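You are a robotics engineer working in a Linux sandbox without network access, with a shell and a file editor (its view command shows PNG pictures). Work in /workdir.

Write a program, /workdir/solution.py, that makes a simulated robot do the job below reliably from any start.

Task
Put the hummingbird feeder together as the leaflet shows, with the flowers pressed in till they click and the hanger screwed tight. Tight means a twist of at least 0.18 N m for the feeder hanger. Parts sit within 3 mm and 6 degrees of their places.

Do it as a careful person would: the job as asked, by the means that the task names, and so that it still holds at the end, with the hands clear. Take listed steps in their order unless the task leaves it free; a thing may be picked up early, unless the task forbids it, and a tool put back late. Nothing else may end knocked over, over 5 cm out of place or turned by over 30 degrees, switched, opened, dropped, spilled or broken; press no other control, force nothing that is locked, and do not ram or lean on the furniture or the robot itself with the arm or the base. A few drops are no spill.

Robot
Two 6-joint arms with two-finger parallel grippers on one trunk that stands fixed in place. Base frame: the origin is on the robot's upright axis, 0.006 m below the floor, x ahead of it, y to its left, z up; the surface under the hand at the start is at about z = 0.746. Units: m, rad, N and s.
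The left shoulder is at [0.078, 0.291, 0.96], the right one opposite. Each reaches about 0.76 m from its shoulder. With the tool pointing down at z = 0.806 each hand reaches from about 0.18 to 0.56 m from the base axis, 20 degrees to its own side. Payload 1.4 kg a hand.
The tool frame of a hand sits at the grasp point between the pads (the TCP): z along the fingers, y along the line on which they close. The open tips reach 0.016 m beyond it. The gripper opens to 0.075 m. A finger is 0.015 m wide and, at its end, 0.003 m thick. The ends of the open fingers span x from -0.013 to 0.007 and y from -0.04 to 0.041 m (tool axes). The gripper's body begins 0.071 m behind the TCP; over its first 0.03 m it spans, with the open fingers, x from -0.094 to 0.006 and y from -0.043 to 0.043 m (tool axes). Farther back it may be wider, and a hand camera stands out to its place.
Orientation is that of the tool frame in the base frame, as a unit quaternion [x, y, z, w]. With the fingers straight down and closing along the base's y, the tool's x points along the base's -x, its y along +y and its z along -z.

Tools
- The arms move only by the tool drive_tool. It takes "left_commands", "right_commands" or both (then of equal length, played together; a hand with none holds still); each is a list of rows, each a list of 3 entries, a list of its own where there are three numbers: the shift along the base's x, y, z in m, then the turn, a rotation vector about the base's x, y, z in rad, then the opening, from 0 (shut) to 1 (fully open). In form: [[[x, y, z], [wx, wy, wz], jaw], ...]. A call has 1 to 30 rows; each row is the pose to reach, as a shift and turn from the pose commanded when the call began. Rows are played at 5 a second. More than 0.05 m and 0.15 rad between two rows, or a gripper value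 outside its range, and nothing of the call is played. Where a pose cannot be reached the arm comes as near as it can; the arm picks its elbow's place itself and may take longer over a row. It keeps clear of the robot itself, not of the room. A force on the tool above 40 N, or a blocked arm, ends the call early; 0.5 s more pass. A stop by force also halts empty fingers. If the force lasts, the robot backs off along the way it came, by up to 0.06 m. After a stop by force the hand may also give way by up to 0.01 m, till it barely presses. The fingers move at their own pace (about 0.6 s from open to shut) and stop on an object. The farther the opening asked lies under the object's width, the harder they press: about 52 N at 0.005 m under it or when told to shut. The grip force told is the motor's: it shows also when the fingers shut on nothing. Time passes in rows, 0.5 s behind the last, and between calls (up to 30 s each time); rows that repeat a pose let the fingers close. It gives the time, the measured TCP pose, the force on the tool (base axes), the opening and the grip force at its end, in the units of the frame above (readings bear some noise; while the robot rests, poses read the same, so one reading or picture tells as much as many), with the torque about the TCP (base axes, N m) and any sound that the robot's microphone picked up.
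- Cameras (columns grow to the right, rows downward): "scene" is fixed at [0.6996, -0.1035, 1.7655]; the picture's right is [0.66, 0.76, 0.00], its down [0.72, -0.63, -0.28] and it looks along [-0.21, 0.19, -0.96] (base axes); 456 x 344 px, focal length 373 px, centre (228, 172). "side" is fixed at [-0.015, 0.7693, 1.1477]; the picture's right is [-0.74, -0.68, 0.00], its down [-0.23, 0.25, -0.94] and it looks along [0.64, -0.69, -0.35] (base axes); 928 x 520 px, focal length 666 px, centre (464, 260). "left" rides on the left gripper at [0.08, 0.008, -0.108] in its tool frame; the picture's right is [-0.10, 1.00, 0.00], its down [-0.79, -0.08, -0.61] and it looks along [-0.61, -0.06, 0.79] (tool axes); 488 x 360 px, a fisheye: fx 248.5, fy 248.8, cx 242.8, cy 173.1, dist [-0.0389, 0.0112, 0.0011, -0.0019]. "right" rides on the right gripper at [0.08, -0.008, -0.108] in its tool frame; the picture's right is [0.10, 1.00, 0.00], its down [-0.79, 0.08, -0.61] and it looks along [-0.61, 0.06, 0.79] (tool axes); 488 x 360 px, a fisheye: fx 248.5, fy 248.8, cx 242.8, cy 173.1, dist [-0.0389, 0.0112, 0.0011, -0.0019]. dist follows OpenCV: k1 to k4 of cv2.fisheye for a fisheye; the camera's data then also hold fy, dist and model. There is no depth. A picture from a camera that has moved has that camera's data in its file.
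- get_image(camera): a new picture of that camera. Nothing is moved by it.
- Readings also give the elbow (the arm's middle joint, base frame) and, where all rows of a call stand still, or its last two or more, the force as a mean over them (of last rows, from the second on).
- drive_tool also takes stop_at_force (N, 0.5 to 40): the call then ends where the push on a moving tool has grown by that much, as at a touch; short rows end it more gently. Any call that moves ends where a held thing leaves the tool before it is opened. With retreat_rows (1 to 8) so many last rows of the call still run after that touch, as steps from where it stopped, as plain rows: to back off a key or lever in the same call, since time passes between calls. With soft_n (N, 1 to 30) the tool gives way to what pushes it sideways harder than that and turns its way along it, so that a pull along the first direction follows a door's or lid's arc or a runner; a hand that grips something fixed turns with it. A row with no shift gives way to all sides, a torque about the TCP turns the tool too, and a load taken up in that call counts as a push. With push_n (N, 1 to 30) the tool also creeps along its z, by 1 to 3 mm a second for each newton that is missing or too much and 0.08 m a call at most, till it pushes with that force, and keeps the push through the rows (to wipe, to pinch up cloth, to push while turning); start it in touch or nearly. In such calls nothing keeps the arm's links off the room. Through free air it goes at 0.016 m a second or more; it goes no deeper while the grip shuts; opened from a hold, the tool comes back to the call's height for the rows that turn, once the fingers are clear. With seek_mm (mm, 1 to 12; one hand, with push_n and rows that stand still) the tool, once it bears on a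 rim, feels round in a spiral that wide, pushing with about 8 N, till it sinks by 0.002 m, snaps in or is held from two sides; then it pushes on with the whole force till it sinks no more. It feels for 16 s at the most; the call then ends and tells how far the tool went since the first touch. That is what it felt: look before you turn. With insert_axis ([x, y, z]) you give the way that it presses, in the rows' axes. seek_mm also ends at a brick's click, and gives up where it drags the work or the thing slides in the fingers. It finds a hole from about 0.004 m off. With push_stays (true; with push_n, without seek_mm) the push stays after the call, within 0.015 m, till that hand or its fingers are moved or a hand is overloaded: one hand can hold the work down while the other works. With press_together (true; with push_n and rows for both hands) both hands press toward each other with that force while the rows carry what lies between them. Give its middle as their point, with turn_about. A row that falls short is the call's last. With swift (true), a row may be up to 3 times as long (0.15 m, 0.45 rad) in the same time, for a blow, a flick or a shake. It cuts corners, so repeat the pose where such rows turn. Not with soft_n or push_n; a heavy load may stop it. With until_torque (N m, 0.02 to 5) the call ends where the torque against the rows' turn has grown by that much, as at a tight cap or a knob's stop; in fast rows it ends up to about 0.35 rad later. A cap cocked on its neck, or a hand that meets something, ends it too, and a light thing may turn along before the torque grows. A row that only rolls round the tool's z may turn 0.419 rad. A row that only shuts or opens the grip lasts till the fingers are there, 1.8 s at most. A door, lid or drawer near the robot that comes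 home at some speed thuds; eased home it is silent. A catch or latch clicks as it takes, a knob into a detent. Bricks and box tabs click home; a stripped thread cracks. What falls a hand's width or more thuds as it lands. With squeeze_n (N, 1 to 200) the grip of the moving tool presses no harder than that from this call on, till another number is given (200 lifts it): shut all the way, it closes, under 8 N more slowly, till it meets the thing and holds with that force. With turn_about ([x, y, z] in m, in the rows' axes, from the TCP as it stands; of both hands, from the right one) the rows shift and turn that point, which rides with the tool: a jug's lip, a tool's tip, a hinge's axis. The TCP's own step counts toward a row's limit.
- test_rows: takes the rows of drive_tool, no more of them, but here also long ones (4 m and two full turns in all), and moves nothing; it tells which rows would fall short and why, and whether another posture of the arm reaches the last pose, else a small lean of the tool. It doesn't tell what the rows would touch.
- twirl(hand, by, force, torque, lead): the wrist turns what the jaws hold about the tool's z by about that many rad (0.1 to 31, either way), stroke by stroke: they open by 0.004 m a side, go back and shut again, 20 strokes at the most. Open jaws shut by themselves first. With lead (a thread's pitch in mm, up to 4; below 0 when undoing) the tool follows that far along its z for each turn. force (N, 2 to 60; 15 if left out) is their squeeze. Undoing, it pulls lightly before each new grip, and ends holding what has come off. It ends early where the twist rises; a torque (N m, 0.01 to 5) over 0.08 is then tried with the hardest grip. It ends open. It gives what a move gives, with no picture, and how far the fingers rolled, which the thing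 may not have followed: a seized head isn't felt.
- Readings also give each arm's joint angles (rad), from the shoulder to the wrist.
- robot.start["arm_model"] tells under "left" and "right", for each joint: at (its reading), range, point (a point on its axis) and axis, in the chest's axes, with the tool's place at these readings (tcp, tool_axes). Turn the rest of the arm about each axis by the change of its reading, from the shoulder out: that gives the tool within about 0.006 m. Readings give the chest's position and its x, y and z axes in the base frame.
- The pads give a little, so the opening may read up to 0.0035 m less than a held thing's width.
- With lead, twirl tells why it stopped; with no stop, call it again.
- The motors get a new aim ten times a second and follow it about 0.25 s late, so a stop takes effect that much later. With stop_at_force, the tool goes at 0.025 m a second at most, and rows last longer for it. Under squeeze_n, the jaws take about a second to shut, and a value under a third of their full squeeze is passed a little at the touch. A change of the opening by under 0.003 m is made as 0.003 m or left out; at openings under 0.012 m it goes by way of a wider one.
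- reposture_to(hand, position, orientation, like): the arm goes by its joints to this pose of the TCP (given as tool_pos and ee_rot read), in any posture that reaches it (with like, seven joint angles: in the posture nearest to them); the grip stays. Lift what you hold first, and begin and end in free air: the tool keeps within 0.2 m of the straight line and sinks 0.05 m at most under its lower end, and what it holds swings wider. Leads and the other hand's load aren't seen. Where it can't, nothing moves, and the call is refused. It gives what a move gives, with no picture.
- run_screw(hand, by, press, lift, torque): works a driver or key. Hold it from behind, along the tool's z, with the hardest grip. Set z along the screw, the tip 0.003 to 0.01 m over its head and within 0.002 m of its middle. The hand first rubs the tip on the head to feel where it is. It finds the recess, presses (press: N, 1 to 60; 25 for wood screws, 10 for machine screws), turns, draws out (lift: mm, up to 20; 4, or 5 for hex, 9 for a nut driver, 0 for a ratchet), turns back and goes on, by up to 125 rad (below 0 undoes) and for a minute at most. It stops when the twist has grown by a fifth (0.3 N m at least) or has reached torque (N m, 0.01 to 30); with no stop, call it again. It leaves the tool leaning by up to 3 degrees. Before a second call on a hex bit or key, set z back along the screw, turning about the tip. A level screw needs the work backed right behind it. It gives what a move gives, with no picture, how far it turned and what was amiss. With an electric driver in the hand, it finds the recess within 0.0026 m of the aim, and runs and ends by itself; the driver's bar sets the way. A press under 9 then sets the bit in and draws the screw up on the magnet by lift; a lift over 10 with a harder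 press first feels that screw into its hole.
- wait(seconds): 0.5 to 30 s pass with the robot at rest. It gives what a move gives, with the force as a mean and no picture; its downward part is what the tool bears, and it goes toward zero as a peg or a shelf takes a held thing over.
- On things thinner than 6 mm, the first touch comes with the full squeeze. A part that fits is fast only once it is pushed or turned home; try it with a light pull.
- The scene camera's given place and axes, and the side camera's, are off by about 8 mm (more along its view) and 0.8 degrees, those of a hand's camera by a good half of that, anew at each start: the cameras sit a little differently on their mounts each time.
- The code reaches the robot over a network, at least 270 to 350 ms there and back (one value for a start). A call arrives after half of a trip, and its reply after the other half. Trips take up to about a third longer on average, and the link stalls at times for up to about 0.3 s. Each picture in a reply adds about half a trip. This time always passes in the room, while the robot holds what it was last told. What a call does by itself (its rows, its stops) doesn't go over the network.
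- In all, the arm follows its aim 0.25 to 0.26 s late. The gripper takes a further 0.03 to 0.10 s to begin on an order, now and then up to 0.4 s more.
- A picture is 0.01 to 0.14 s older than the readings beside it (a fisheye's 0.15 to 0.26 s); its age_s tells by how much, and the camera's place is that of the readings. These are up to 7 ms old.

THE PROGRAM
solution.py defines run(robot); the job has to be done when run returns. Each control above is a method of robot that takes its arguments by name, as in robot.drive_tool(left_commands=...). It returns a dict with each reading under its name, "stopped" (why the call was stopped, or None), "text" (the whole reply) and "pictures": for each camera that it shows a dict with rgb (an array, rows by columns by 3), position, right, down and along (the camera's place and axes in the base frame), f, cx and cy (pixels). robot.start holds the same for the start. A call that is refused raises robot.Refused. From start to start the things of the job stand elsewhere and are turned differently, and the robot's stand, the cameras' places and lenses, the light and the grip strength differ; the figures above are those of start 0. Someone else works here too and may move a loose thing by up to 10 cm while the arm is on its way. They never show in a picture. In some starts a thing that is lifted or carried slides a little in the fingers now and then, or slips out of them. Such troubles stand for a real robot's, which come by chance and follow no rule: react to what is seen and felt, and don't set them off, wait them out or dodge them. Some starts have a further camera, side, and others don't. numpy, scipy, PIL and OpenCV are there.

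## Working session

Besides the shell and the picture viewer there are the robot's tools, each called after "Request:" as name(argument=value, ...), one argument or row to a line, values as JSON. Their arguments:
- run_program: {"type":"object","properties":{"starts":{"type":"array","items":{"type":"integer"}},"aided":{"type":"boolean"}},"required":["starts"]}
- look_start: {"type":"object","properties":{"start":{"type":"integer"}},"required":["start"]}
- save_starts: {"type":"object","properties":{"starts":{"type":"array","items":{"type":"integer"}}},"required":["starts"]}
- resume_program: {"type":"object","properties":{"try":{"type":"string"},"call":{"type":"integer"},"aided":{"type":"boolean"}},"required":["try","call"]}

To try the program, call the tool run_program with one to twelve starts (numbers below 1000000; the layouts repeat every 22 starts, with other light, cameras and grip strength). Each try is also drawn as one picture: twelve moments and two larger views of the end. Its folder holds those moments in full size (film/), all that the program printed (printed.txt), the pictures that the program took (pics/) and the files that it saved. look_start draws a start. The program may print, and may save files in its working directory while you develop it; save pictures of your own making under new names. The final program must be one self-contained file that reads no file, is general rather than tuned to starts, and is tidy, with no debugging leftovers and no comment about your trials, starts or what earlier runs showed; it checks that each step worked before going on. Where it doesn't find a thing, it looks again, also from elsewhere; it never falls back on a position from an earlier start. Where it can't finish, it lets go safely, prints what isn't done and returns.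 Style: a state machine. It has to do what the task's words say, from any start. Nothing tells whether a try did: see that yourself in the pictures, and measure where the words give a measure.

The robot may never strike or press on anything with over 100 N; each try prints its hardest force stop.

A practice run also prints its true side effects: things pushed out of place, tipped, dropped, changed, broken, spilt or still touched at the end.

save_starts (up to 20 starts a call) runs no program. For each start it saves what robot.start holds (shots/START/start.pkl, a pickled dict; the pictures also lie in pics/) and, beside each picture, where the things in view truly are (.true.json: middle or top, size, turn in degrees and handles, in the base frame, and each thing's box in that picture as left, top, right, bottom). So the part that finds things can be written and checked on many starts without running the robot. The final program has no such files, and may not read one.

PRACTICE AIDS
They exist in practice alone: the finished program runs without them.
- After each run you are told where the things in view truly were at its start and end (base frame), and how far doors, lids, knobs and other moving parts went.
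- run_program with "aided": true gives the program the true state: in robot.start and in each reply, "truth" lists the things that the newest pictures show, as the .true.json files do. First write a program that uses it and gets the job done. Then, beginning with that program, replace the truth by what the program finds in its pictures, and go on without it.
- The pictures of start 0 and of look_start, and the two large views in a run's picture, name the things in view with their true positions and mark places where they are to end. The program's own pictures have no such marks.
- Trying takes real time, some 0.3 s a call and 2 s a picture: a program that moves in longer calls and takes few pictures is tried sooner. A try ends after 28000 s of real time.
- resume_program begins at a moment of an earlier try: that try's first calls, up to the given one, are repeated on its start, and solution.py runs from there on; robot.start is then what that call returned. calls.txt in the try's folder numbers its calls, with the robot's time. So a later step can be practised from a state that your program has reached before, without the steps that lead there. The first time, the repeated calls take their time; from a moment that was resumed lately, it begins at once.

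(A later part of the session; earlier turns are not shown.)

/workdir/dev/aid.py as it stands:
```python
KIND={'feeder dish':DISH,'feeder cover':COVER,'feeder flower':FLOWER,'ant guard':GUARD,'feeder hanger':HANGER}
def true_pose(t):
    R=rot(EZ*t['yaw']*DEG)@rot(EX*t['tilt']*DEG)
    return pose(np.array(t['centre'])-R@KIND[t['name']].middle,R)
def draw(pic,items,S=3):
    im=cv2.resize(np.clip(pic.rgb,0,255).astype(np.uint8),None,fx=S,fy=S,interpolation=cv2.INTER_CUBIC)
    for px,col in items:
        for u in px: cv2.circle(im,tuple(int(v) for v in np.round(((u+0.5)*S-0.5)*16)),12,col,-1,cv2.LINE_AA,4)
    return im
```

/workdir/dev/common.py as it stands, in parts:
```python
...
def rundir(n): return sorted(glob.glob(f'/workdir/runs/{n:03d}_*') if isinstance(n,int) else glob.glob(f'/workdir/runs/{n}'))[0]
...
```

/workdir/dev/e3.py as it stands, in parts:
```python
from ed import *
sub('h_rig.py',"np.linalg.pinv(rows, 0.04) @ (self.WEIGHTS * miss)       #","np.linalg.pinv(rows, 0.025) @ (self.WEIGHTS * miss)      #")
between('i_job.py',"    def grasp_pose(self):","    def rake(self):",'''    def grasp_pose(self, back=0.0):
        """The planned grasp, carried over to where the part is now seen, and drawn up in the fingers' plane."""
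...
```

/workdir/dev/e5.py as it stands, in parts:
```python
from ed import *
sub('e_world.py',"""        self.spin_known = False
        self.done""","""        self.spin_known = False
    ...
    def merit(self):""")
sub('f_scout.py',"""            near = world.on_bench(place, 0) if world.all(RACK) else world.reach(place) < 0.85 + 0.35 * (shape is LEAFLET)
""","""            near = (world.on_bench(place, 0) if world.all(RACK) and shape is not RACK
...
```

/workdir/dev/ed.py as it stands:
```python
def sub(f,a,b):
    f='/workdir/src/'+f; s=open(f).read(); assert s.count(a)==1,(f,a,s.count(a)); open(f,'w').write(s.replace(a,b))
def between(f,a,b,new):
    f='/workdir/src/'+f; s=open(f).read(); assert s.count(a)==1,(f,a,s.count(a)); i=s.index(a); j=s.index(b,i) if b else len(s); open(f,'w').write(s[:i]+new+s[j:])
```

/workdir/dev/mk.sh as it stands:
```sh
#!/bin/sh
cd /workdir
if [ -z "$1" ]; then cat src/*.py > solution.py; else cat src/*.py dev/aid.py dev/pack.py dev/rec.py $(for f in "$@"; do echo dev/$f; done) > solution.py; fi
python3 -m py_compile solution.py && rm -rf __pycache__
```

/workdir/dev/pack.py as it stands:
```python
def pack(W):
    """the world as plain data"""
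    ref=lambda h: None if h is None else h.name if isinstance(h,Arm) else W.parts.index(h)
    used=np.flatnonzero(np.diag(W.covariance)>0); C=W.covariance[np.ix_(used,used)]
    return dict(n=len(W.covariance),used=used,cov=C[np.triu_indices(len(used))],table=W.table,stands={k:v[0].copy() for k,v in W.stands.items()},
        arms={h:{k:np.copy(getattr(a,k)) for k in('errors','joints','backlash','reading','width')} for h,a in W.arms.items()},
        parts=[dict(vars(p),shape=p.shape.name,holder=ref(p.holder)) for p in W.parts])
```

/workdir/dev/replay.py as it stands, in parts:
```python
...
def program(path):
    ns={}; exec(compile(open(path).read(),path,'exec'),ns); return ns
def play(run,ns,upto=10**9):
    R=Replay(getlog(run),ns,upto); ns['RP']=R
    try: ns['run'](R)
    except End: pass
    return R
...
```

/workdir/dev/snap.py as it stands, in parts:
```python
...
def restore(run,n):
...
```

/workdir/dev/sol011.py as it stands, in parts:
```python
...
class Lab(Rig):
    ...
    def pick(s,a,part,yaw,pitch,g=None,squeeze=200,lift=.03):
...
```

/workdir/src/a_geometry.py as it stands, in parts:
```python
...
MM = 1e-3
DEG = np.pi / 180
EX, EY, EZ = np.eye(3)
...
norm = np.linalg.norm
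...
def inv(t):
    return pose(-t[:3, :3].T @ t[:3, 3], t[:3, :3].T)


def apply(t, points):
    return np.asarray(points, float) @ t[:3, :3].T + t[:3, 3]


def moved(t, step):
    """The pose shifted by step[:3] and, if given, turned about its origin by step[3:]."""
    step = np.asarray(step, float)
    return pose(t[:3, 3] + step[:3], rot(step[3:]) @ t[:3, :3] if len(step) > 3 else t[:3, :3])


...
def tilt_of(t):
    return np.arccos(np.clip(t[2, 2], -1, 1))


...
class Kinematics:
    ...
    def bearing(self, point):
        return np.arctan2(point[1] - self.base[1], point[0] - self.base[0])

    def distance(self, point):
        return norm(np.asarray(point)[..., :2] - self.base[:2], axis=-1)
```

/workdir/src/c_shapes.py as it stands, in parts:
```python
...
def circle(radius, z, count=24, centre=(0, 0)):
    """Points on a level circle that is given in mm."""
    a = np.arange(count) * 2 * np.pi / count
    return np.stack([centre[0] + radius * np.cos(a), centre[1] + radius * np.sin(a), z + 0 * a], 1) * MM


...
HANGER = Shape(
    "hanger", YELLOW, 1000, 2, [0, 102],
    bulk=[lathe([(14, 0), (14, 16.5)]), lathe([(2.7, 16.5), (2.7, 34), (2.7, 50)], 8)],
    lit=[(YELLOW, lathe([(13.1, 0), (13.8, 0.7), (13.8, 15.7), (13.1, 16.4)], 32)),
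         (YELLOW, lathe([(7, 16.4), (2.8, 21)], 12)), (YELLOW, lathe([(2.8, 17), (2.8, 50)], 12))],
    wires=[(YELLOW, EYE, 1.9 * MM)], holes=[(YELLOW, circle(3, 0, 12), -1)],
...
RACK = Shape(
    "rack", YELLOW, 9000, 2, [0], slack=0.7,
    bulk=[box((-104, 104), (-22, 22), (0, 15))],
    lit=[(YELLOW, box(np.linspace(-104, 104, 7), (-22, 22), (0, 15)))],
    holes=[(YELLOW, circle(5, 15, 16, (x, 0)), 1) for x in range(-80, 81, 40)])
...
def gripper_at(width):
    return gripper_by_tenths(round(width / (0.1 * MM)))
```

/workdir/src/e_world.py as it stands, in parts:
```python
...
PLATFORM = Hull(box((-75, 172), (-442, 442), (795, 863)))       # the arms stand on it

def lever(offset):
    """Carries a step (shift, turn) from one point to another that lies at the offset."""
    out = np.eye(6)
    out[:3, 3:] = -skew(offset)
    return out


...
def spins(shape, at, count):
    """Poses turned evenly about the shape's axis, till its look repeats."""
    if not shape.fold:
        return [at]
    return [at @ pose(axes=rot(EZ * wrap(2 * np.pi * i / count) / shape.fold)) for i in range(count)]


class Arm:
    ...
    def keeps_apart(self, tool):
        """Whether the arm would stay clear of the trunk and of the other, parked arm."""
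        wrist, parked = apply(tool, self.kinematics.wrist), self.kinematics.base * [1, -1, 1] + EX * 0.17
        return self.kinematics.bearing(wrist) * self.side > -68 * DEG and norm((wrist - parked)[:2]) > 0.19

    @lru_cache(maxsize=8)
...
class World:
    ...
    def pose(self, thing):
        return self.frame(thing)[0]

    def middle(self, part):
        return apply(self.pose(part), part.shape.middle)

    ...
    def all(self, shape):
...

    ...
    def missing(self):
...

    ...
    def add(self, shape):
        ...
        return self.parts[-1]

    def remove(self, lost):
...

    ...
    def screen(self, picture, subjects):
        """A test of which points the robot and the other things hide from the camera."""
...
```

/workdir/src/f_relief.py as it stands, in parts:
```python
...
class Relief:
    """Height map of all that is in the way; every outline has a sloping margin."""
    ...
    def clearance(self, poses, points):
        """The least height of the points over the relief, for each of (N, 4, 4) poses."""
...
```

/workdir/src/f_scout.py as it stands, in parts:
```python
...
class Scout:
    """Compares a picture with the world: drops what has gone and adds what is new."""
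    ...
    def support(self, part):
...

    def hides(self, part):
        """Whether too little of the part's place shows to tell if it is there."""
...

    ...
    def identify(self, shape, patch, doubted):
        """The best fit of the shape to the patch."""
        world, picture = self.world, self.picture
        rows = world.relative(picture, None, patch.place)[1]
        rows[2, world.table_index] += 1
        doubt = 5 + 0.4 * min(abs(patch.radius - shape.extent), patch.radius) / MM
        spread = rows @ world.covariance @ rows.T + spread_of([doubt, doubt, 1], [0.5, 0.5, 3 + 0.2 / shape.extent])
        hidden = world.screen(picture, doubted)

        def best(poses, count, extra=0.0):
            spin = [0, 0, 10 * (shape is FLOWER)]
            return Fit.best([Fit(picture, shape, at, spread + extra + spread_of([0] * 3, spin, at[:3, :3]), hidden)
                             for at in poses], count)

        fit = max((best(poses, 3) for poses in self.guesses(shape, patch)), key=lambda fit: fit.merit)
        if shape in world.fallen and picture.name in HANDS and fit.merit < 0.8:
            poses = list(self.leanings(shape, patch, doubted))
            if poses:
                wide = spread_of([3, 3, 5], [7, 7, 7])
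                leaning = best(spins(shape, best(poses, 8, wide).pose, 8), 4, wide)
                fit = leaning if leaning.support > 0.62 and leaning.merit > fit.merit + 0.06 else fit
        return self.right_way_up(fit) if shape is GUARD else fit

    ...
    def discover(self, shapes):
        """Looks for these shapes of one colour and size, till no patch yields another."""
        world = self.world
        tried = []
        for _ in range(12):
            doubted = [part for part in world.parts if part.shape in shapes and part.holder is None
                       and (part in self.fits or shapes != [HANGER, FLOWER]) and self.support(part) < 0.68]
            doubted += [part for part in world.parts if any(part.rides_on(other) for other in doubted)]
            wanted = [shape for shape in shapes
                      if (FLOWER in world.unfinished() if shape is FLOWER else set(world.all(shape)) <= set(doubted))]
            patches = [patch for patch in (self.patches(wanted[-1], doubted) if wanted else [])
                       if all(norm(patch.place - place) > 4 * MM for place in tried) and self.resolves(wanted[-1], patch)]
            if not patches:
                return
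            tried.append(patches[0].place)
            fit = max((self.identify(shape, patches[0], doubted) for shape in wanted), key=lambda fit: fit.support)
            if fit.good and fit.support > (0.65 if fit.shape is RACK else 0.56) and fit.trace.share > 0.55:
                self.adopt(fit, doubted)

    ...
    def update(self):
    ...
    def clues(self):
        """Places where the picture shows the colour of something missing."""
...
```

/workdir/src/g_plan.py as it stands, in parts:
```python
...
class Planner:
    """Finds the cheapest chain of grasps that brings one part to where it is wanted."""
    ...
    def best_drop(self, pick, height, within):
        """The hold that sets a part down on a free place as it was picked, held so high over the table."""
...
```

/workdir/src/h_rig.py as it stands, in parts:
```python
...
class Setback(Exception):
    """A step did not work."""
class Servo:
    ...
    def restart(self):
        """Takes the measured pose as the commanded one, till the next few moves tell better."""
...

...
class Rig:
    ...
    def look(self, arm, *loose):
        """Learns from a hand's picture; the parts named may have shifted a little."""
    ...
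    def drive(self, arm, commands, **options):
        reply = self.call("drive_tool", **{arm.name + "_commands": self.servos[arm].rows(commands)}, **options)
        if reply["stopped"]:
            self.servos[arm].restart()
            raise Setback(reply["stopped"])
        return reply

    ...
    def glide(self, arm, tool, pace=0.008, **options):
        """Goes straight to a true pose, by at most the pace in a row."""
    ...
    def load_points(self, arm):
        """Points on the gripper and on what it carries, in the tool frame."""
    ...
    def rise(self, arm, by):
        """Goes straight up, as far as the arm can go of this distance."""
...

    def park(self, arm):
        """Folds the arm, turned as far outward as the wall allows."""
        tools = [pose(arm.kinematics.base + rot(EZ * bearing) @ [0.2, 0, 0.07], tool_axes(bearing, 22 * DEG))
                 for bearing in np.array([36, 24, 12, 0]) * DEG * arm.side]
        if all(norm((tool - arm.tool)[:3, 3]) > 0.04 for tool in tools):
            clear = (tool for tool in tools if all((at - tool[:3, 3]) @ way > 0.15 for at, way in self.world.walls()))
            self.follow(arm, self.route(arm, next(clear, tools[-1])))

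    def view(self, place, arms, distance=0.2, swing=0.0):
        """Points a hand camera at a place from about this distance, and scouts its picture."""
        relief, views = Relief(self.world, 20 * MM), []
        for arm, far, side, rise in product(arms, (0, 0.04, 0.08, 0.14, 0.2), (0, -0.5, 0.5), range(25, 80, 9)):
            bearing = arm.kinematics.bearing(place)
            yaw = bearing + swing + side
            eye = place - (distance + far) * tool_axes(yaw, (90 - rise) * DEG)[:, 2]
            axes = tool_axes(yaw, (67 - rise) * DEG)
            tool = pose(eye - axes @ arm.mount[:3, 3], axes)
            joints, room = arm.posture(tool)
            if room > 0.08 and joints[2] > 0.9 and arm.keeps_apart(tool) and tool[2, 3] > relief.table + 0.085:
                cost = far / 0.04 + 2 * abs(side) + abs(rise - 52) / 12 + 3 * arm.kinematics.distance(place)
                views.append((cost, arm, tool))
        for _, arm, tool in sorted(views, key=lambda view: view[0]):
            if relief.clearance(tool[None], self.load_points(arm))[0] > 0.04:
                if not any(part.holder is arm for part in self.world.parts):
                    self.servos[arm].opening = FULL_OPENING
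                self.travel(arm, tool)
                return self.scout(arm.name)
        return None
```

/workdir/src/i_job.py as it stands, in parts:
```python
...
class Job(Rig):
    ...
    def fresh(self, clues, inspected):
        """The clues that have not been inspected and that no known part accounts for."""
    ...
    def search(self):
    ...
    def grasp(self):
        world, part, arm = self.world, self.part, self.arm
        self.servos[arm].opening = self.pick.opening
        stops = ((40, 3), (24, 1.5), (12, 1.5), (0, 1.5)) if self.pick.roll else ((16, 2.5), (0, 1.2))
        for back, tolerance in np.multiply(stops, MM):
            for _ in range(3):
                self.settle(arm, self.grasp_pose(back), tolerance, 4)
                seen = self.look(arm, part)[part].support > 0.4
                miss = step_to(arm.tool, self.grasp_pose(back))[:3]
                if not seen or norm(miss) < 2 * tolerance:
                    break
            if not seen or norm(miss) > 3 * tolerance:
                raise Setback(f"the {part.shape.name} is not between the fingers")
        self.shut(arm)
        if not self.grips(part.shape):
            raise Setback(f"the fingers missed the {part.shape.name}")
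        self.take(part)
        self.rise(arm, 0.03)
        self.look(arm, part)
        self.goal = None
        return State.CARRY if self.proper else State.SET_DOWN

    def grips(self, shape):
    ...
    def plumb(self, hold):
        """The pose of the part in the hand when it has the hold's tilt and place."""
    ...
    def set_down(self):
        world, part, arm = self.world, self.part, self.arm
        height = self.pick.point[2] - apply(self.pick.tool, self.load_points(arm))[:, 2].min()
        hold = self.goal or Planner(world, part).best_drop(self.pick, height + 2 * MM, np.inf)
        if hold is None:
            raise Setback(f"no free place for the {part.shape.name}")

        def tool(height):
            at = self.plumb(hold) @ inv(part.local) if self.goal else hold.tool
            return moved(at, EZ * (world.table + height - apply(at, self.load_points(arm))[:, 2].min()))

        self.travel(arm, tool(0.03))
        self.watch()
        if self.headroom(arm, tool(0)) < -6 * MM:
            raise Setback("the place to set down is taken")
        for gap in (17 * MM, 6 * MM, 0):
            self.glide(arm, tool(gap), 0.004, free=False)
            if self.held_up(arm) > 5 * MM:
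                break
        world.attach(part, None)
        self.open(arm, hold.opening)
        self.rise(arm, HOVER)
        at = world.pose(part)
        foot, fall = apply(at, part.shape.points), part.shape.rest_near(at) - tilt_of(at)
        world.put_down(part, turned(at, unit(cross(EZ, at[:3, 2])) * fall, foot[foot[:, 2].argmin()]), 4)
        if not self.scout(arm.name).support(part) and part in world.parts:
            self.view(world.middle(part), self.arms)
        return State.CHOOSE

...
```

```bash
cd /workdir/dev && sed -n 1,110p ../src/c_shapes.py; cat ed.py
```

```text
# ---------------------------------------------------------------------------
# Shapes (a part's origin is the middle of its underside, its z is its axis)
# ---------------------------------------------------------------------------
def circle(radius, z, count=24, centre=(0, 0)):
    """Points on a level circle that is given in mm."""
    a = np.arange(count) * 2 * np.pi / count
    return np.stack([centre[0] + radius * np.cos(a), centre[1] + radius * np.sin(a), z + 0 * a], 1) * MM


def lathe(profile, count=24, centre=(0, 0)):
    """Corners of a turned solid, from (radius, height) pairs in mm."""
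    return np.vstack([circle(r, z, count, centre) for r, z in profile])


def box(xs, ys, zs):
    """Corners of a box whose spans are given in mm."""
    return np.array([[x, y, z] for x in xs for y in ys for z in zs]) * MM


def bar(a, b, radius):
    """Corners of a round bar between two points; the radius is in mm."""
    end = circle(radius, 0, 8) @ rot(turn_onto(EZ, b - a)).T
    return np.vstack([a + end, b + end])


def sides_of(corners):
    return np.concatenate([corners[1:], corners[:1]]) - corners


def along(corners, spacing):
    """Evenly spaced points on a closed polygon, and the direction there."""
    sides = sides_of(corners)
    ends = np.cumsum(norm(sides, axis=1))
    count = int(min(max(ends[-1] / spacing, 8), 120))
    at = (np.arange(count) + 0.5) * ends[-1] / count
    side = np.searchsorted(ends, at)
    direction = unit(sides[side])
    return corners[side] + sides[side] - direction * (ends[side] - at)[:, None], direction


class Hull:
    """A convex solid, for lines of sight and clearances."""

    def __init__(self, corners):
        self.corners = corners
        self.planes = np.unique(ConvexHull(corners).equations.round(6), axis=0)
        self.centre = (corners.max(0) + corners.min(0)) / 2
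        self.radius = norm(corners - self.centre, axis=1).max()

    def heights(self, points):
        return points @ self.planes[:, :3].T + self.planes[:, 3]

    def distance(self, points):
        return self.heights(points).max(-1)

    def skin(self, spacing):
        """Its corners, and points on its edges about that far apart."""
        faces = self.corners[ConvexHull(self.corners).simplices]
        points = np.linspace(faces, np.roll(faces, 1, 1), 16).reshape(-1, 3)
        return np.vstack([self.corners, points[np.unique(points // spacing, axis=0, return_index=True)[1]]])

    def hides(self, eye, points, margin):
        """Which points lie behind the solid, grown by the margin, as seen from the eye."""
        to_centre, reach = self.centre - eye, self.radius + 2 * abs(margin)
        if to_centre @ to_centre - (unit(points - eye) @ to_centre).max(initial=0)**2 > reach**2:
            return np.zeros(len(points), bool)
        a, b = self.heights(eye) - margin, self.heights(points) - margin
        share = a / np.where(a == b, 1e-12, a - b)
        enter = np.where(a > 0, np.where(b > 0, 2, share), 0).max(-1)
        leave = np.where((a <= 0) & (b > 0), share, 1).min(-1)
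        return enter < leave


class Shape:
    """A kind of thing: how it looks, what room it takes and how it can rest on the table.

    colour, area (mm2) and anchor: the patch by which it is noticed, and that patch's middle.
    fold: how often its look repeats in a turn (0: round).  rests: tilts at which it can lie.
    lit and shaded: (colour, corners) of convex solids; from far above, the lit ones stand out
    against the shaded ones.  wires: (colour, closed polygon, radius).  holes: (colour, rim,
    +1 in an upper face or -1 in a lower one).  bulk: corners of the solids that block the view.
    brim: points on its thin outer pieces.  slack: how far (mm) all this may be off.
    """

    def __init__(self, name, colour, area, fold, rests, bulk, lit, shaded=(), wires=(), holes=(), brim=None,
                 anchor=EZ * 14 * MM, slack=0.1):
        self.name, self.colour, self.area, self.fold, self.anchor = name, colour, area * MM**2, fold, anchor
        self.rests, self.slack = [tilt * DEG for tilt in rests], slack
        self.lit, self.shaded, self.wires, self.holes = list(lit), list(shaded), wires, holes
        self.hulls = [Hull(corners) for corners in bulk]
        self.screens = self.hulls + ([Hull(brim)] if shaded else [])
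        self.solids = bulk + ([] if brim is None else [brim])
        self.points = np.vstack(self.solids)
        self.radius, self.height = norm(self.points[:, :2], axis=1).max(), self.points[:, 2].max()
        self.middle = EZ * self.height / 2
        self.extent = max(self.radius, self.height / 2)

    def outline(self, eye, focal):
        """Outline points seen from the eye, their outward directions and their colours."""
        view, distance = rot(turn_onto(EZ, self.middle - eye)), norm(self.middle - eye)
        pixel = distance / focal

        def flat(points):
            p = (points - eye) @ view
            return p[:, :2] / np.maximum(p[:, 2:], 1e-3)

        def rim(corners, spacing):
            points, tangent = along(corners, spacing * pixel)
            return points, unit(cross(tangent, points - eye))

def sub(f,a,b):
    f='/workdir/src/'+f; s=open(f).read(); assert s.count(a)==1,(f,a,s.count(a)); open(f,'w').write(s.replace(a,b))
def between(f,a,b,new):
    f='/workdir/src/'+f; s=open(f).read(); assert s.count(a)==1,(f,a,s.count(a)); i=s.index(a); j=s.index(b,i) if b else len(s); open(f,'w').write(s[:i]+new+s[j:])
```

```bash
cd /workdir/dev && sed -n 110,270p ../src/c_shapes.py | sed -n '28,160p'
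```

```text
        for hull in self.hulls:
            keep &= ~hull.hides(eye, np.where(layers[:, None] == 2, points, beside), -0.8 * MM)
        return points[keep], out[keep], colours[keep]

    def rest_near(self, at):
        return min(self.rests, key=lambda rest: abs(rest - tilt_of(at)))

    def resting(self, xy, level, tilt, heading=0.0):
        """The pose in which it lies on a level surface with its middle over xy."""
        axes = rot(EZ * heading) @ rot(EX * tilt)
        origin = np.asarray(xy)[:2] - (axes @ self.middle)[:2]
        return pose(np.r_[origin, level - (self.points @ axes[2]).min()], axes)


PERCH_RADIUS, PERCH_Z = 90, 21
PORTS = circle(45, 11, 5)
EYE = circle(10.8, 0)[:, [0, 2, 1]] + EZ * 61 * MM
SHEET = pose(EZ * 5 * MM, rot(EX * 60 * DEG))        # the leaflet's face


def printed(x, y, half_width, half_height):
    """An ellipse on the leaflet, given in mm."""
    return apply(SHEET, circle(1, 0) * [half_width, half_height, 1] + np.array([x, y, 0]) * MM)


DISH = Shape(
    "dish", RED, 2500, 4, [0],
    bulk=[lathe([(57, 0), (68, 30)], 48), lathe([(5, 30), (5, 69)], 12), lathe([(2.5, 69), (2.5, 81)], 8)],
    lit=[(YELLOW, lathe([(2.6, 68), (2.6, 79.3), (1.7, 80.5)], 12))]
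    + [(RED, bar(0.74 * end, end, 2.3)) for end in circle(PERCH_RADIUS, PERCH_Z, 4)],
    wires=[(RED, circle(PERCH_RADIUS, PERCH_Z), 2.6 * MM)],
    brim=lathe([(PERCH_RADIUS + 3, PERCH_Z), (PERCH_RADIUS, PERCH_Z + 3)], 48))
COVER = Shape(
    "cover", RED, 14000, 5, [0],
    bulk=[lathe([(62, 0), (68, 8), (68, 11), (55, 11), (42, 11), (28, 11)], 48), lathe([(15, 11), (15, 31)])],
    lit=[(RED, lathe([(67.9, 8.5), (68, 11)], 72)), (RED, lathe([(15, 11), (15, 31)]))],
    holes=[(RED, port + circle(4.7, 0, 16), 1) for port in PORTS] + [(RED, circle(5.7, 31, 16), 1)])
FLOWER = Shape(
    "flower", YELLOW, 500, 5, [0, 180, 73],
    bulk=[lathe([(4, 0), (4, 10.7)], 12), lathe([(8.9, 10.7), (8.9, 21)], 12)],
    lit=[(YELLOW, lathe([(5.2, 21.7), (4.2, 22.4), (2, 22.9)], 16, c / MM)) for c in circle(7.4, 0, 5)],
    shaded=[(YELLOW, lathe([(3.2, 0), (4.2, 1.3), (4.2, 10.7)], 16)), (YELLOW, lathe([(8.9, 10.7), (8.9, 21)]))]
    + [(YELLOW, np.vstack([circle(5.2, 21.7, 16, c / MM), circle(3.6, 12.5, 8, 0.77 * c / MM)]))
       for c in circle(7.4, 0, 5)],
    holes=[(YELLOW, circle(2.2, 22, 10), 1)], brim=lathe([(12, 21), (12, 23)]))
GUARD = Shape(
    "ant guard", GREEN, 1700, 0, [0, 180, 90],
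    bulk=[lathe([(24, 0), (24, 16), (12, 16)], 32)],
    lit=[(GREEN, lathe([(23.9, 0.3), (23.9, 15.7)], 40))],
    holes=[(BRIGHT, circle(21, 16, 40), 1), (DARK, circle(9.7, 16), 1), (BRIGHT, circle(5.7, 16), 1),
           (BRIGHT, circle(5.7, 0), -1)])
HANGER = Shape(
    "hanger", YELLOW, 1000, 2, [0, 102],
    bulk=[lathe([(14, 0), (14, 16.5)]), lathe([(2.7, 16.5), (2.7, 34), (2.7, 50)], 8)],
    lit=[(YELLOW, lathe([(13.1, 0), (13.8, 0.7), (13.8, 15.7), (13.1, 16.4)], 32)),
         (YELLOW, lathe([(7, 16.4), (2.8, 21)], 12)), (YELLOW, lathe([(2.8, 17), (2.8, 50)], 12))],
    wires=[(YELLOW, EYE, 1.9 * MM)], holes=[(YELLOW, circle(3, 0, 12), -1)],
    brim=np.vstack([EYE * 1.18 - EZ * 11 * MM + EY * y * MM for y in (-2, 2)]))
RACK = Shape(
    "rack", YELLOW, 9000, 2, [0], slack=0.7,
    bulk=[box((-104, 104), (-22, 22), (0, 15))],
    lit=[(YELLOW, box(np.linspace(-104, 104, 7), (-22, 22), (0, 15)))],
    holes=[(YELLOW, circle(5, 15, 16, (x, 0)), 1) for x in range(-80, 81, 40)])
LEAFLET = Shape(
    "leaflet", RED, 1200, 1, [0], slack=4, anchor=printed(127, 61, 0, 0)[0],
    bulk=[np.vstack([apply(SHEET, box((-212, 212), (-4, 300), (-4,))), box((-212, 212), (190,), (0,))])],
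    lit=[(RED, printed(*disc)) for disc in ((127, 61, 37, 37), (-25, 54, 50, 27), (-151, 38, 33, 18),
                                            (-49, 196, 33, 19), (51, 183, 33, 18))]
    + [(GREEN, printed(153, 199, 24, 19))])

FIXTURES = (LEAFLET, RACK)
# The bench's top and the wall at its right end, measured from the rack that is screwed to it.
BENCH_TOP = np.array([[-860, -330], [370, 530]]) * MM
WALL = 395 * MM
COUNTS = {LEAFLET: 1, RACK: 1, COVER: 1, DISH: 1, GUARD: 1, HANGER: 1, FLOWER: 5}
# Heights of the parts' undersides at home: over the dish's underside, and a flower's over its port.
SEATS = {COVER: 23 * MM, FLOWER: -10.7 * MM, GUARD: 54 * MM, HANGER: 70 * MM}


class Gripper:
    """The gripper's solids and its fingers' outline in the tool frame, at one opening."""

    name, fold, middle = "gripper", 0, np.zeros(3)
    EDGE = np.array([[-58, 0.8, -46.5], [-16.2, 0.2, 1.7], [-3.7, 0.1, 14.9], [6.2, 0.3, 15.8],
                     [6.8, 2.7, 15.5], [6.6, 7.6, -11.5], [6.3, 23.0, -47.7]]) * MM
    TIP = np.array([[7, 0, 16], [7, 2.7, 16], [-3, 0, 16], [-3, 2.7, 16],
                    [7, 0, -11.5], [7, 7.6, -11.5], [-28, 0, -11.5], [-24, 7.6, -11.5]]) * MM
    ROOT = np.vstack([TIP[4:], box((7, -68), (0, 24), (-48, -52))])
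    BODY = [Hull(box((-94, 6), (-52, 52), (-71, -110))),
            Hull(lathe([(32, -110), (32, -200)], 12, (-44, 0))),
            Hull(bar(np.array([-20, 0, -118]) * MM, np.array([87, 0, -118]) * MM, 6)),
            Hull(np.vstack([box((71, 103), (-20, 20), (-118,)), box((87,), (-20, 20), (-102, -134))]))]

    def __init__(self, width):
        self.width = width
        fingers = [Hull((corners + EY * width / 2) * [1, side, 1])
                   for corners in (self.TIP, self.ROOT) for side in (1, -1)]
        span = width / 2 / MM + 24
        self.hulls = fingers + [Hull(box((7, -94), (-span, span), (-52, -72)))] + self.BODY

    @cached_property
    def points(self):
        """Points on its surface, closest together at the fingertips, and round its camera and the wrist."""
        camera, wrist = self.BODY[-1], lathe([(80, -135), (80, -198)], 24, (-44, 0))
        return np.vstack([hull.skin((4 if i < 2 else 14) * MM) for i, hull in enumerate(self.hulls[:-1])]
                         + [camera.centre + 1.15 * (camera.skin(8 * MM) - camera.centre), wrist])

    def outline(self, eye, focal):
        points, out = [], []
        for side in (1, -1):
            edge = (self.EDGE + EY * self.width / 2) * [1, side, 1]
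            for a, b, count in zip(edge, edge[1:], (7, 8, 4, 2, 9, 10)):
                p = np.linspace(a, b, count + 2)[1:-1]
                points.append(p)
                out.append(side * unit(cross(b - a, p - eye)))
        points = np.vstack(points)
        return points, np.vstack(out), np.full(len(points), DARK)


@lru_cache(maxsize=None)
def gripper_by_tenths(tenths):
    return Gripper(tenths * 0.1 * MM)


def gripper_at(width):
    return gripper_by_tenths(round(width / (0.1 * MM)))
```

```bash
cd /workdir/dev && cp -r ../src ../src_030 && python3 - <<'E'
from ed import *
sub('h_rig.py','''        if reply["stopped"]:
            self.servos[arm].restart()
            raise Setback(reply["stopped"])
''','''        if reply["stopped"] or "out of reach" in reply["text"]:
            self.servos[arm].restart()
            raise Setback(reply["stopped"] or f"the {arm.name} hand has fallen short")
''')
sub('e_world.py','''        """Whether the arm would stay clear of the trunk and of the other, parked arm."""
        wrist, parked = apply(tool, self.kinematics.wrist), self.kinematics.base * [1, -1, 1] + EX * 0.17
        return self.kinematics.bearing(wrist) * self.side > -68 * DEG and norm((wrist - parked)[:2]) > 0.19
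''','''        """Whether the hand would stay clear of its own shoulder, of the trunk and of the other, parked arm."""
        kinematics = self.kinematics
        wrist, camera = apply(tool, [kinematics.wrist, self.given_mount[:3, 3]])
        parked = kinematics.base * [1, -1, 1] + EX * 0.17
        return (kinematics.distance(camera) > 0.088 and kinematics.distance(wrist) > 0.125
                and kinematics.bearing(wrist) * self.side > -68 * DEG and norm((wrist - parked)[:2]) > 0.19)
''')
sub('e_world.py','''def lever(offset):''','''def under_platform(points):
    """Which points lie in the gap between the platform and the table."""
    underside = PLATFORM.corners[:, 2].min()
    return (points[:, 2] < underside) & (PLATFORM.distance(points * [1, 1, 0] + EZ * PLATFORM.centre) < 0)


def lever(offset):''')
sub('f_scout.py','''                leaning = best(spins(shape, best(poses, 8, wide).pose, 8), 4, wide)
                fit = leaning if leaning.support > 0.62 and leaning.merit > fit.merit + 0.06 else fit
''','''                leaning = best(spins(shape, best(poses + [fit.pose], 8, wide).pose, 8), 4, wide)
                sunk = apply(leaning.pose, shape.points)[:, 2].min() < world.table - 9 * MM
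                fit = leaning if leaning.support > 0.62 and leaning.merit > fit.merit + 0.06 and not sunk else fit
''')
sub('f_scout.py','''            if fit.good and fit.support > (0.65 if fit.shape is RACK else 0.56) and fit.trace.share > 0.55:
''','''            plain = fit.trace.share > 0.55 or under_platform(apply(fit.pose, fit.shape.points)).any()
            if fit.good and plain and fit.support > (0.65 if fit.shape is RACK else 0.56):
''')
sub('h_rig.py','''                cost = far / 0.04 + 2 * abs(side) + abs(rise - 52) / 12 + 3 * arm.kinematics.distance(place)
''','''                blind = PLATFORM.hides(eye, place + circle(20, 0, 8), 0).mean()
                cost = far / 0.04 + 2 * abs(side) + abs(rise - 52) / 12 + 3 * arm.kinematics.distance(place) + 9 * blind
''')
sub('h_rig.py','''    def park(self, arm):''','''    def draw_out(self, arm):
        """If the load reaches under the platform, takes it out sideways by the shortest way."""
        points = self.load_points(arm)
        if under_platform(apply(arm.tool, points)).any():
            tools = np.array([moved(arm.tool, shift) for far in range(10, 130, 10) for shift in circle(far, 0, 8)])
            clear = Relief(self.world, 4 * MM).clearance(tools, points) > 0
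            if not clear.any():
                raise Setback("no way out from under the platform")
            self.glide(arm, tools[clear.argmax()])

    def park(self, arm):''')
sub('i_job.py','''        self.rise(arm, 0.03)
        self.look(arm, part)
        self.goal = None
''','''        self.rise(arm, 0.03)
        self.draw_out(arm)
        self.look(arm, part)
        self.goal = None
''')
sub('i_job.py','''        height = self.pick.point[2] - apply(self.pick.tool, self.load_points(arm))[:, 2].min()
        hold = self.goal or Planner(world, part).best_drop(self.pick, height + 2 * MM, np.inf)
        if hold is None:
            raise Setback(f"no free place for the {part.shape.name}")

        def tool(height):
            at = self.plumb(hold) @ inv(part.local) if self.goal else hold.tool
            return moved(at, EZ * (world.table + height - apply(at, self.load_points(arm))[:, 2].min()))
''','''
        def lowest(at):              # of the load, and of the fingers once they have opened
            return apply(at, np.vstack([self.load_points(arm), gripper_at(self.pick.opening).points]))[:, 2].min()

        def tool(height):
            at = self.plumb(hold) @ inv(part.local) if self.goal else hold.tool
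            return moved(at, EZ * (world.table + height - lowest(at)))

        hold = self.goal or Planner(world, part).best_drop(
            self.pick, self.pick.point[2] - lowest(self.pick.tool) + 2 * MM, np.inf) or self.pick
''')
E
cat lib.py | head -20
cat > t27.py <<'E'
from snap import *
for run,n in (('030_start108',72),('030_start108',309),('030_start108',313),('030_start108',355),('030_start108',103),('030_start108',113),('030_start64',65)):
    J,P=restore(run,n); W=J.world
    for h in W.all(HANGER): W.remove(h)
    W.fallen.add(HANGER)
    S=Scout(W,P).update()
    print(n,[(W.middle(h).round(3),round(tilt_of(W.pose(h))/DEG),S.support(h)) for h in W.all(HANGER)],S.clues(), J.fresh(S.clues(),[]))
E
python3 t27.py
```

```text
import os
os.environ['OMP_NUM_THREADS']='1';os.environ['OPENBLAS_NUM_THREADS']='1'
from common import *
for f in sorted(glob.glob('/workdir/src/*.py')): exec(compile(open(f).read(),f,'exec'))
exec(open('/workdir/dev/aid.py').read())
72 [] [] []
309 [(array([ 0.176, -0.427,  0.754]), 101, np.float64(0.6963875009601832))] [] []
313 [] [] []
355 [(array([ 0.178, -0.428,  0.754]), 102, 0.0)] [] []
103 [(array([ 0.177, -0.425,  0.754]), 102, np.float64(0.6624989022933018))] [] []
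113 [(array([ 0.177, -0.425,  0.754]), 102, np.float64(0.8062426183185623))] [] []
65 [(array([ 0.179, -0.428,  0.761]), 102, np.float64(0.8241947681779108))] [] []
```

```bash
cd /workdir/dev && awk '$1>=353 && $1<=357' ../runs/030_start108/o.txt; cat > t27.py <<'E'
from snap import *
import lib
lib.under_platform=lambda p:np.zeros(1,bool)
for run,n in (('030_start108',355),('030_start108',397),('030_start108',353)):
    J,P=restore(run,n); W=J.world
    W.fallen.add(HANGER)
    S=Scout(W,P).update()
    print(n,W.missing(),[(W.middle(h).round(3),round(tilt_of(W.pose(h))/DEG),S.support(h)) for h in W.all(HANGER)],S.clues(), J.fresh(S.clues(),[]))
E
python3 t27.py
```

```text
353 scout right l71 r69 | miss h -
353 == SEARCH hanger cpu 133 t 714
355 scout right r68 | miss h -
355 == SEARCH hanger cpu 135 t 717
357 scout scene l80 r77 d89 c98 a97 | miss h -
355 [<lib.Shape object at 0x7f57d6c350f0>] [] [array([ 0.1859, -0.4554,  0.7584])] [array([ 0.1859, -0.4554,  0.7584])]
397 [<lib.Shape object at 0x7f57d6c350f0>] [] [array([ 0.1859, -0.4554,  0.7585])] [array([ 0.1859, -0.4554,  0.7585])]
353 [<lib.Shape object at 0x7f57d6c350f0>] [] [] []
```

```bash
cd /workdir/dev && cat > t28.py <<'E'
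import replay,sys,io,contextlib
from lib import rundir
import numpy as np
run=sys.argv[1]
ns=replay.program(rundir(run)+'/solution.py')
f=ns['Job'].search
def g(s):
    print(ns['RP'].i,'clues',s.clues,'insp',s.inspected,s.swept,file=sys.stderr); return f(s)
ns['Job'].search=g
with contextlib.redirect_stdout(io.StringIO()): replay.play(run,ns,360)
E
timeout 570 python3 t28.py 030_start108 2>&1 | tail -12
```

```text
333 clues [] insp [array([ 0.18, -0.44,  0.76])] 7
335 clues [] insp [array([ 0.18, -0.44,  0.76])] 8
339 clues [array([ 0.18, -0.44,  0.76])] insp [] 9
341 clues [array([ 0.18, -0.44,  0.76])] insp [array([ 0.18, -0.44,  0.76])] 9
343 clues [] insp [array([ 0.18, -0.44,  0.76])] 10
345 clues [] insp [array([ 0.18, -0.44,  0.76])] 11
347 clues [] insp [array([ 0.18, -0.44,  0.76])] 12
349 clues [] insp [array([ 0.18, -0.44,  0.76])] 13
351 clues [] insp [array([ 0.18, -0.44,  0.76])] 14
353 clues [] insp [array([ 0.18, -0.44,  0.76])] 15
355 clues [array([ 0.19, -0.46,  0.76])] insp [array([ 0.18, -0.44,  0.76])] 16
359 clues [array([ 0.18, -0.44,  0.76])] insp [] 17
```

```bash
cd /workdir/dev && python3 - <<'E'
from ed import *
between('i_job.py','''        """Looks at a clue, and from other sides''','''    def search(self):''','''        """Looks at a clue, and from other sides too while it stays hidden or unexplained."""
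        self.inspected.append(clue)
        for scout in filter(None, (self.view(clue, self.arms, 0.19, swing) for swing in (0, 0.9, -0.9))):
            hidden = [clue] if self.world.screen(scout.picture, [])(clue[None])[0] else []
            if all(norm((other - clue)[:2]) > 0.05 for other in self.fresh(scout.clues() + hidden, [])):
                break

''')
E
./mk.sh trace.py
```

```text
(no output)
```

Request:
run_program(
  starts=[64,108,46,130,86,90,48,56],
  aided=true,
)

```text
start 64: the program ran to its end; ended at 784 s after 415 calls; force stops 0; side effects: none; picture: runs/032_start64/film.png
truly, at the start (base frame, m): feeder dish middle [0.421, -0.169, 0.787], turned -43.0 degrees; feeder cover middle [0.713, -0.215, 0.762], turned -164.0 degrees; ant guard middle [0.533, -0.269, 0.755], turned -146.0 degrees; feeder flower middle [0.45, -0.382, 0.758], turned 110.0 degrees; feeder flower middle [0.261, -0.339, 0.758], turned 77.0 degrees; feeder flower middle [0.287, -0.244, 0.758], turned 178.0 degrees; feeder flower middle [0.527, -0.499, 0.758], turned 16.0 degrees; feeder flower middle [0.32, -0.376, 0.758], turned -62.0 degrees; feeder hanger middle [0.173, -0.428, 0.756], turned -165.0 degrees
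truly, at the end (base frame, m): feeder dish middle [0.407, -0.176, 0.787], turned -87.0 degrees; feeder cover middle [0.406, -0.177, 0.785], turned 146.0 degrees; ant guard middle [0.406, -0.176, 0.809], turned -175.0 degrees; feeder flower middle [0.371, -0.204, 0.782], turned 131.0 degrees; feeder flower middle [0.369, -0.152, 0.782], turned 106.0 degrees; feeder flower middle [0.422, -0.219, 0.782], turned 114.0 degrees; feeder flower middle [0.418, -0.133, 0.782], turned 77.0 degrees; feeder flower middle [0.451, -0.175, 0.782], turned -60.0 degrees; feeder hanger middle [0.407, -0.176, 0.854], turned -8.0 degrees
The feeder is put together.

start 108: the program ran to its end; ended at 789 s after 416 calls; force stops 0; side effects: none; picture: runs/032_start108/film.png
truly, at the start (base frame, m): feeder dish middle [0.421, -0.169, 0.785], turned -43.0 degrees; feeder cover middle [0.713, -0.215, 0.76], turned -164.0 degrees; ant guard middle [0.533, -0.269, 0.753], turned -146.0 degrees; feeder flower middle [0.45, -0.382, 0.756], turned 110.0 degrees; feeder flower middle [0.261, -0.338, 0.756], turned 77.0 degrees; feeder flower middle [0.287, -0.244, 0.756], turned 178.0 degrees; feeder flower middle [0.527, -0.499, 0.756], turned 16.0 degrees; feeder flower middle [0.321, -0.376, 0.756], turned -62.0 degrees; feeder hanger middle [0.173, -0.428, 0.754], turned -165.0 degrees
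truly, at the end (base frame, m): feeder dish middle [0.415, -0.176, 0.785], turned -63.0 degrees; feeder cover middle [0.414, -0.177, 0.783], turned -168.0 degrees; ant guard middle [0.414, -0.177, 0.807], turned -152.0 degrees; feeder flower middle [0.391, -0.138, 0.779], turned 104.0 degrees; feeder flower middle [0.455, -0.195, 0.779], turned 153.0 degrees; feeder flower middle [0.444, -0.143, 0.779], turned 130.0 degrees; feeder flower middle [0.41, -0.222, 0.779], turned 84.0 degrees; feeder flower middle [0.37, -0.186, 0.779], turned -36.0 degrees; feeder hanger middle [0.415, -0.176, 0.851], turned 33.0 degrees
The feeder is put together.

start 46: the program ran to its end; ended at 903 s after 466 calls; force stops 0; side effects: none; picture: runs/032_start46/film.png
truly, at the start (base frame, m): feeder dish middle [0.49, -0.049, 0.788], turned 84.0 degrees; feeder cover middle [0.557, 0.22, 0.763], turned -96.0 degrees; ant guard middle [0.575, -0.434, 0.755], turned 156.0 degrees; feeder flower middle [0.518, -0.185, 0.759], turned -111.0 degrees; feeder flower middle [0.434, -0.416, 0.759], turned 87.0 degrees; feeder flower middle [0.744, -0.135, 0.759], turned -86.0 degrees; feeder flower middle [0.361, -0.205, 0.759], turned -26.0 degrees; feeder flower middle [0.746, -0.068, 0.759], turned -141.0 degrees; feeder hanger middle [0.599, -0.282, 0.757], turned -10.0 degrees
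truly, at the end (base frame, m): feeder dish middle [0.333, -0.041, 0.788], turned 80.0 degrees; feeder cover middle [0.334, -0.041, 0.786], turned -141.0 degrees; ant guard middle [0.334, -0.041, 0.809], turned -165.0 degrees; feeder flower middle [0.299, -0.069, 0.782], turned -166.0 degrees; feeder flower middle [0.345, 0.003, 0.782], turned 137.0 degrees; feeder flower middle [0.296, -0.017, 0.782], turned -96.0 degrees; feeder flower middle [0.379, -0.038, 0.782], turned -20.0 degrees; feeder flower middle [0.351, -0.083, 0.782], turned 164.0 degrees; feeder hanger middle [0.333, -0.041, 0.854], turned 72.0 degrees
The feeder is put together.

start 130: the program ran to its end; ended at 815 s after 434 calls; force stops 0; side effects: none; picture: runs/032_start130/film.png
truly, at the start (base frame, m): feeder dish middle [0.417, 0.178, 0.776], turned 2.0 degrees; feeder cover middle [0.656, 0.352, 0.751], turned -119.0 degrees; ant guard middle [0.567, 0.186, 0.744], turned -101.0 degrees; feeder flower middle [0.588, 0.048, 0.747], turned 155.0 degrees; feeder flower middle [0.424, -0.055, 0.747], turned 122.0 degrees; feeder flower middle [0.375, 0.03, 0.747], turned -137.0 degrees; feeder flower middle [0.725, 0.02, 0.747], turned 61.0 degrees; feeder flower middle [0.492, -0.039, 0.747], turned -17.0 degrees; feeder hanger middle [0.425, -0.18, 0.745], turned -120.0 degrees
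truly, at the end (base frame, m): feeder dish middle [0.409, 0.174, 0.776], turned -14.0 degrees; feeder cover middle [0.409, 0.175, 0.774], turned -158.0 degrees; ant guard middle [0.409, 0.175, 0.798], turned -134.0 degrees; feeder flower middle [0.38, 0.209, 0.771], turned 161.0 degrees; feeder flower middle [0.412, 0.13, 0.771], turned 122.0 degrees; feeder flower middle [0.453, 0.164, 0.771], turned -124.0 degrees; feeder flower middle [0.433, 0.213, 0.771], turned 106.0 degrees; feeder flower middle [0.367, 0.158, 0.771], turned 0.0 degrees; feeder hanger middle [0.409, 0.174, 0.843], turned -7.0 degrees
The feeder is put together.

start 86: the program ran to its end; ended at 826 s after 437 calls; force stops 0; side effects: none; picture: runs/032_start86/film.png
truly, at the start (base frame, m): feeder dish middle [0.417, 0.178, 0.777], turned 2.0 degrees; feeder cover middle [0.656, 0.352, 0.752], turned -119.0 degrees; ant guard middle [0.567, 0.186, 0.745], turned -101.0 degrees; feeder flower middle [0.588, 0.048, 0.748], turned 155.0 degrees; feeder flower middle [0.424, -0.055, 0.748], turned 122.0 degrees; feeder flower middle [0.375, 0.03, 0.748], turned -137.0 degrees; feeder flower middle [0.725, 0.02, 0.748], turned 61.0 degrees; feeder flower middle [0.492, -0.039, 0.748], turned -17.0 degrees; feeder hanger middle [0.425, -0.18, 0.746], turned -120.0 degrees
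truly, at the end (base frame, m): feeder dish middle [0.404, 0.175, 0.777], turned -36.0 degrees; feeder cover middle [0.404, 0.175, 0.775], turned -180.0 degrees; ant guard middle [0.404, 0.175, 0.799], turned -140.0 degrees; feeder flower middle [0.39, 0.218, 0.771], turned 140.0 degrees; feeder flower middle [0.39, 0.132, 0.771], turned 99.0 degrees; feeder flower middle [0.44, 0.149, 0.771], turned -145.0 degrees; feeder flower middle [0.44, 0.202, 0.771], turned 120.0 degrees; feeder flower middle [0.359, 0.175, 0.771], turned -25.0 degrees; feeder hanger middle [0.404, 0.175, 0.843], turned -8.0 degrees
The feeder is put together.

start 90: the program ran to its end; ended at 1008 s after 518 calls; force stops 0; side effects: none; picture: runs/032_start90/film.png
truly, at the start (base frame, m): feeder dish middle [0.49, -0.049, 0.774], turned 84.0 degrees; feeder cover middle [0.557, 0.22, 0.749], turned -96.0 degrees; ant guard middle [0.575, -0.434, 0.741], turned 156.0 degrees; feeder flower middle [0.518, -0.185, 0.745], turned -111.0 degrees; feeder flower middle [0.434, -0.416, 0.745], turned 87.0 degrees; feeder flower middle [0.744, -0.135, 0.745], turned -86.0 degrees; feeder flower middle [0.361, -0.205, 0.745], turned -26.0 degrees; feeder flower middle [0.746, -0.068, 0.745], turned -141.0 degrees; feeder hanger middle [0.599, -0.282, 0.743], turned -10.0 degrees
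truly, at the end (base frame, m): feeder dish middle [0.338, -0.049, 0.774], turned 77.0 degrees; feeder cover middle [0.338, -0.049, 0.772], turned -158.0 degrees; ant guard middle [0.338, -0.049, 0.795], turned -167.0 degrees; feeder flower middle [0.296, -0.067, 0.768], turned -164.0 degrees; feeder flower middle [0.382, -0.06, 0.768], turned 125.0 degrees; feeder flower middle [0.309, -0.015, 0.768], turned 173.0 degrees; feeder flower middle [0.362, -0.011, 0.768], turned -19.0 degrees; feeder flower middle [0.341, -0.094, 0.768], turned -122.0 degrees; feeder hanger middle [0.338, -0.049, 0.84], turned 67.0 degrees
insert: stopped in row 4 (left hand): the held thing left the tool; the commanded pose is now the measured one
grasp: stopped in row 7 (right hand): the held thing left the tool; the commanded pose is now the measured one
The feeder is put together.

start 48: the program ran to its end; ended at 955 s after 478 calls; force stops 0; side effects: none; picture: runs/032_start48/film.png
truly, at the start (base frame, m): feeder dish middle [0.503, 0.139, 0.781], turned 176.0 degrees; feeder cover middle [0.398, 0.366, 0.756], turned 119.0 degrees; ant guard middle [0.538, -0.024, 0.749], turned -143.0 degrees; feeder flower middle [0.484, -0.281, 0.752], turned 119.0 degrees; feeder flower middle [0.529, -0.145, 0.752], turned 102.0 degrees; feeder flower middle [0.647, -0.262, 0.752], turned 119.0 degrees; feeder flower middle [0.726, -0.092, 0.752], turned -6.0 degrees; feeder flower middle [0.34, -0.072, 0.752], turned -45.0 degrees; feeder hanger middle [0.419, -0.05, 0.75], turned -31.0 degrees
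truly, at the end (base frame, m): feeder dish middle [0.299, 0.066, 0.781], turned 121.0 degrees; feeder cover middle [0.3, 0.066, 0.779], turned 35.0 degrees; ant guard middle [0.299, 0.066, 0.803], turned -138.0 degrees; feeder flower middle [0.255, 0.067, 0.775], turned 122.0 degrees; feeder flower middle [0.285, 0.024, 0.775], turned 122.0 degrees; feeder flower middle [0.337, 0.092, 0.775], turned 124.0 degrees; feeder flower middle [0.287, 0.109, 0.775], turned 95.0 degrees; feeder flower middle [0.335, 0.039, 0.775], turned -52.0 degrees; feeder hanger middle [0.299, 0.066, 0.847], turned 62.0 degrees
approach: the flower cannot be seen from here
The feeder is put together.

start 56: the program ran to its end; ended at 797 s after 414 calls; force stops 0; side effects: none; picture: runs/032_start56/film.png
truly, at the start (base frame, m): feeder dish middle [0.395, 0.573, 0.78], turned 40.0 degrees; feeder cover middle [0.081, 0.61, 0.755], turned -91.0 degrees; ant guard middle [0.296, 0.436, 0.747], turned -34.0 degrees; feeder flower middle [0.204, 0.376, 0.751], turned -111.0 degrees; feeder flower middle [0.661, 0.363, 0.751], turned 135.0 degrees; feeder flower middle [0.415, 0.41, 0.751], turned 156.0 degrees; feeder flower middle [0.519, 0.076, 0.751], turned -50.0 degrees; feeder flower middle [0.25, 0.262, 0.751], turned -71.0 degrees; feeder hanger middle [0.495, 0.384, 0.749], turned 31.0 degrees
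truly, at the end (base frame, m): feeder dish middle [0.391, 0.571, 0.78], turned 21.0 degrees; feeder cover middle [0.391, 0.57, 0.778], turned -159.0 degrees; ant guard middle [0.391, 0.571, 0.801], turned -67.0 degrees; feeder flower middle [0.434, 0.559, 0.774], turned -97.0 degrees; feeder flower middle [0.362, 0.605, 0.774], turned 131.0 degrees; feeder flower middle [0.415, 0.608, 0.774], turned 166.0 degrees; feeder flower middle [0.393, 0.525, 0.774], turned 38.0 degrees; feeder flower middle [0.349, 0.554, 0.774], turned 30.0 degrees; feeder hanger middle [0.391, 0.571, 0.846], turned -171.0 degrees
The feeder is put together.
```

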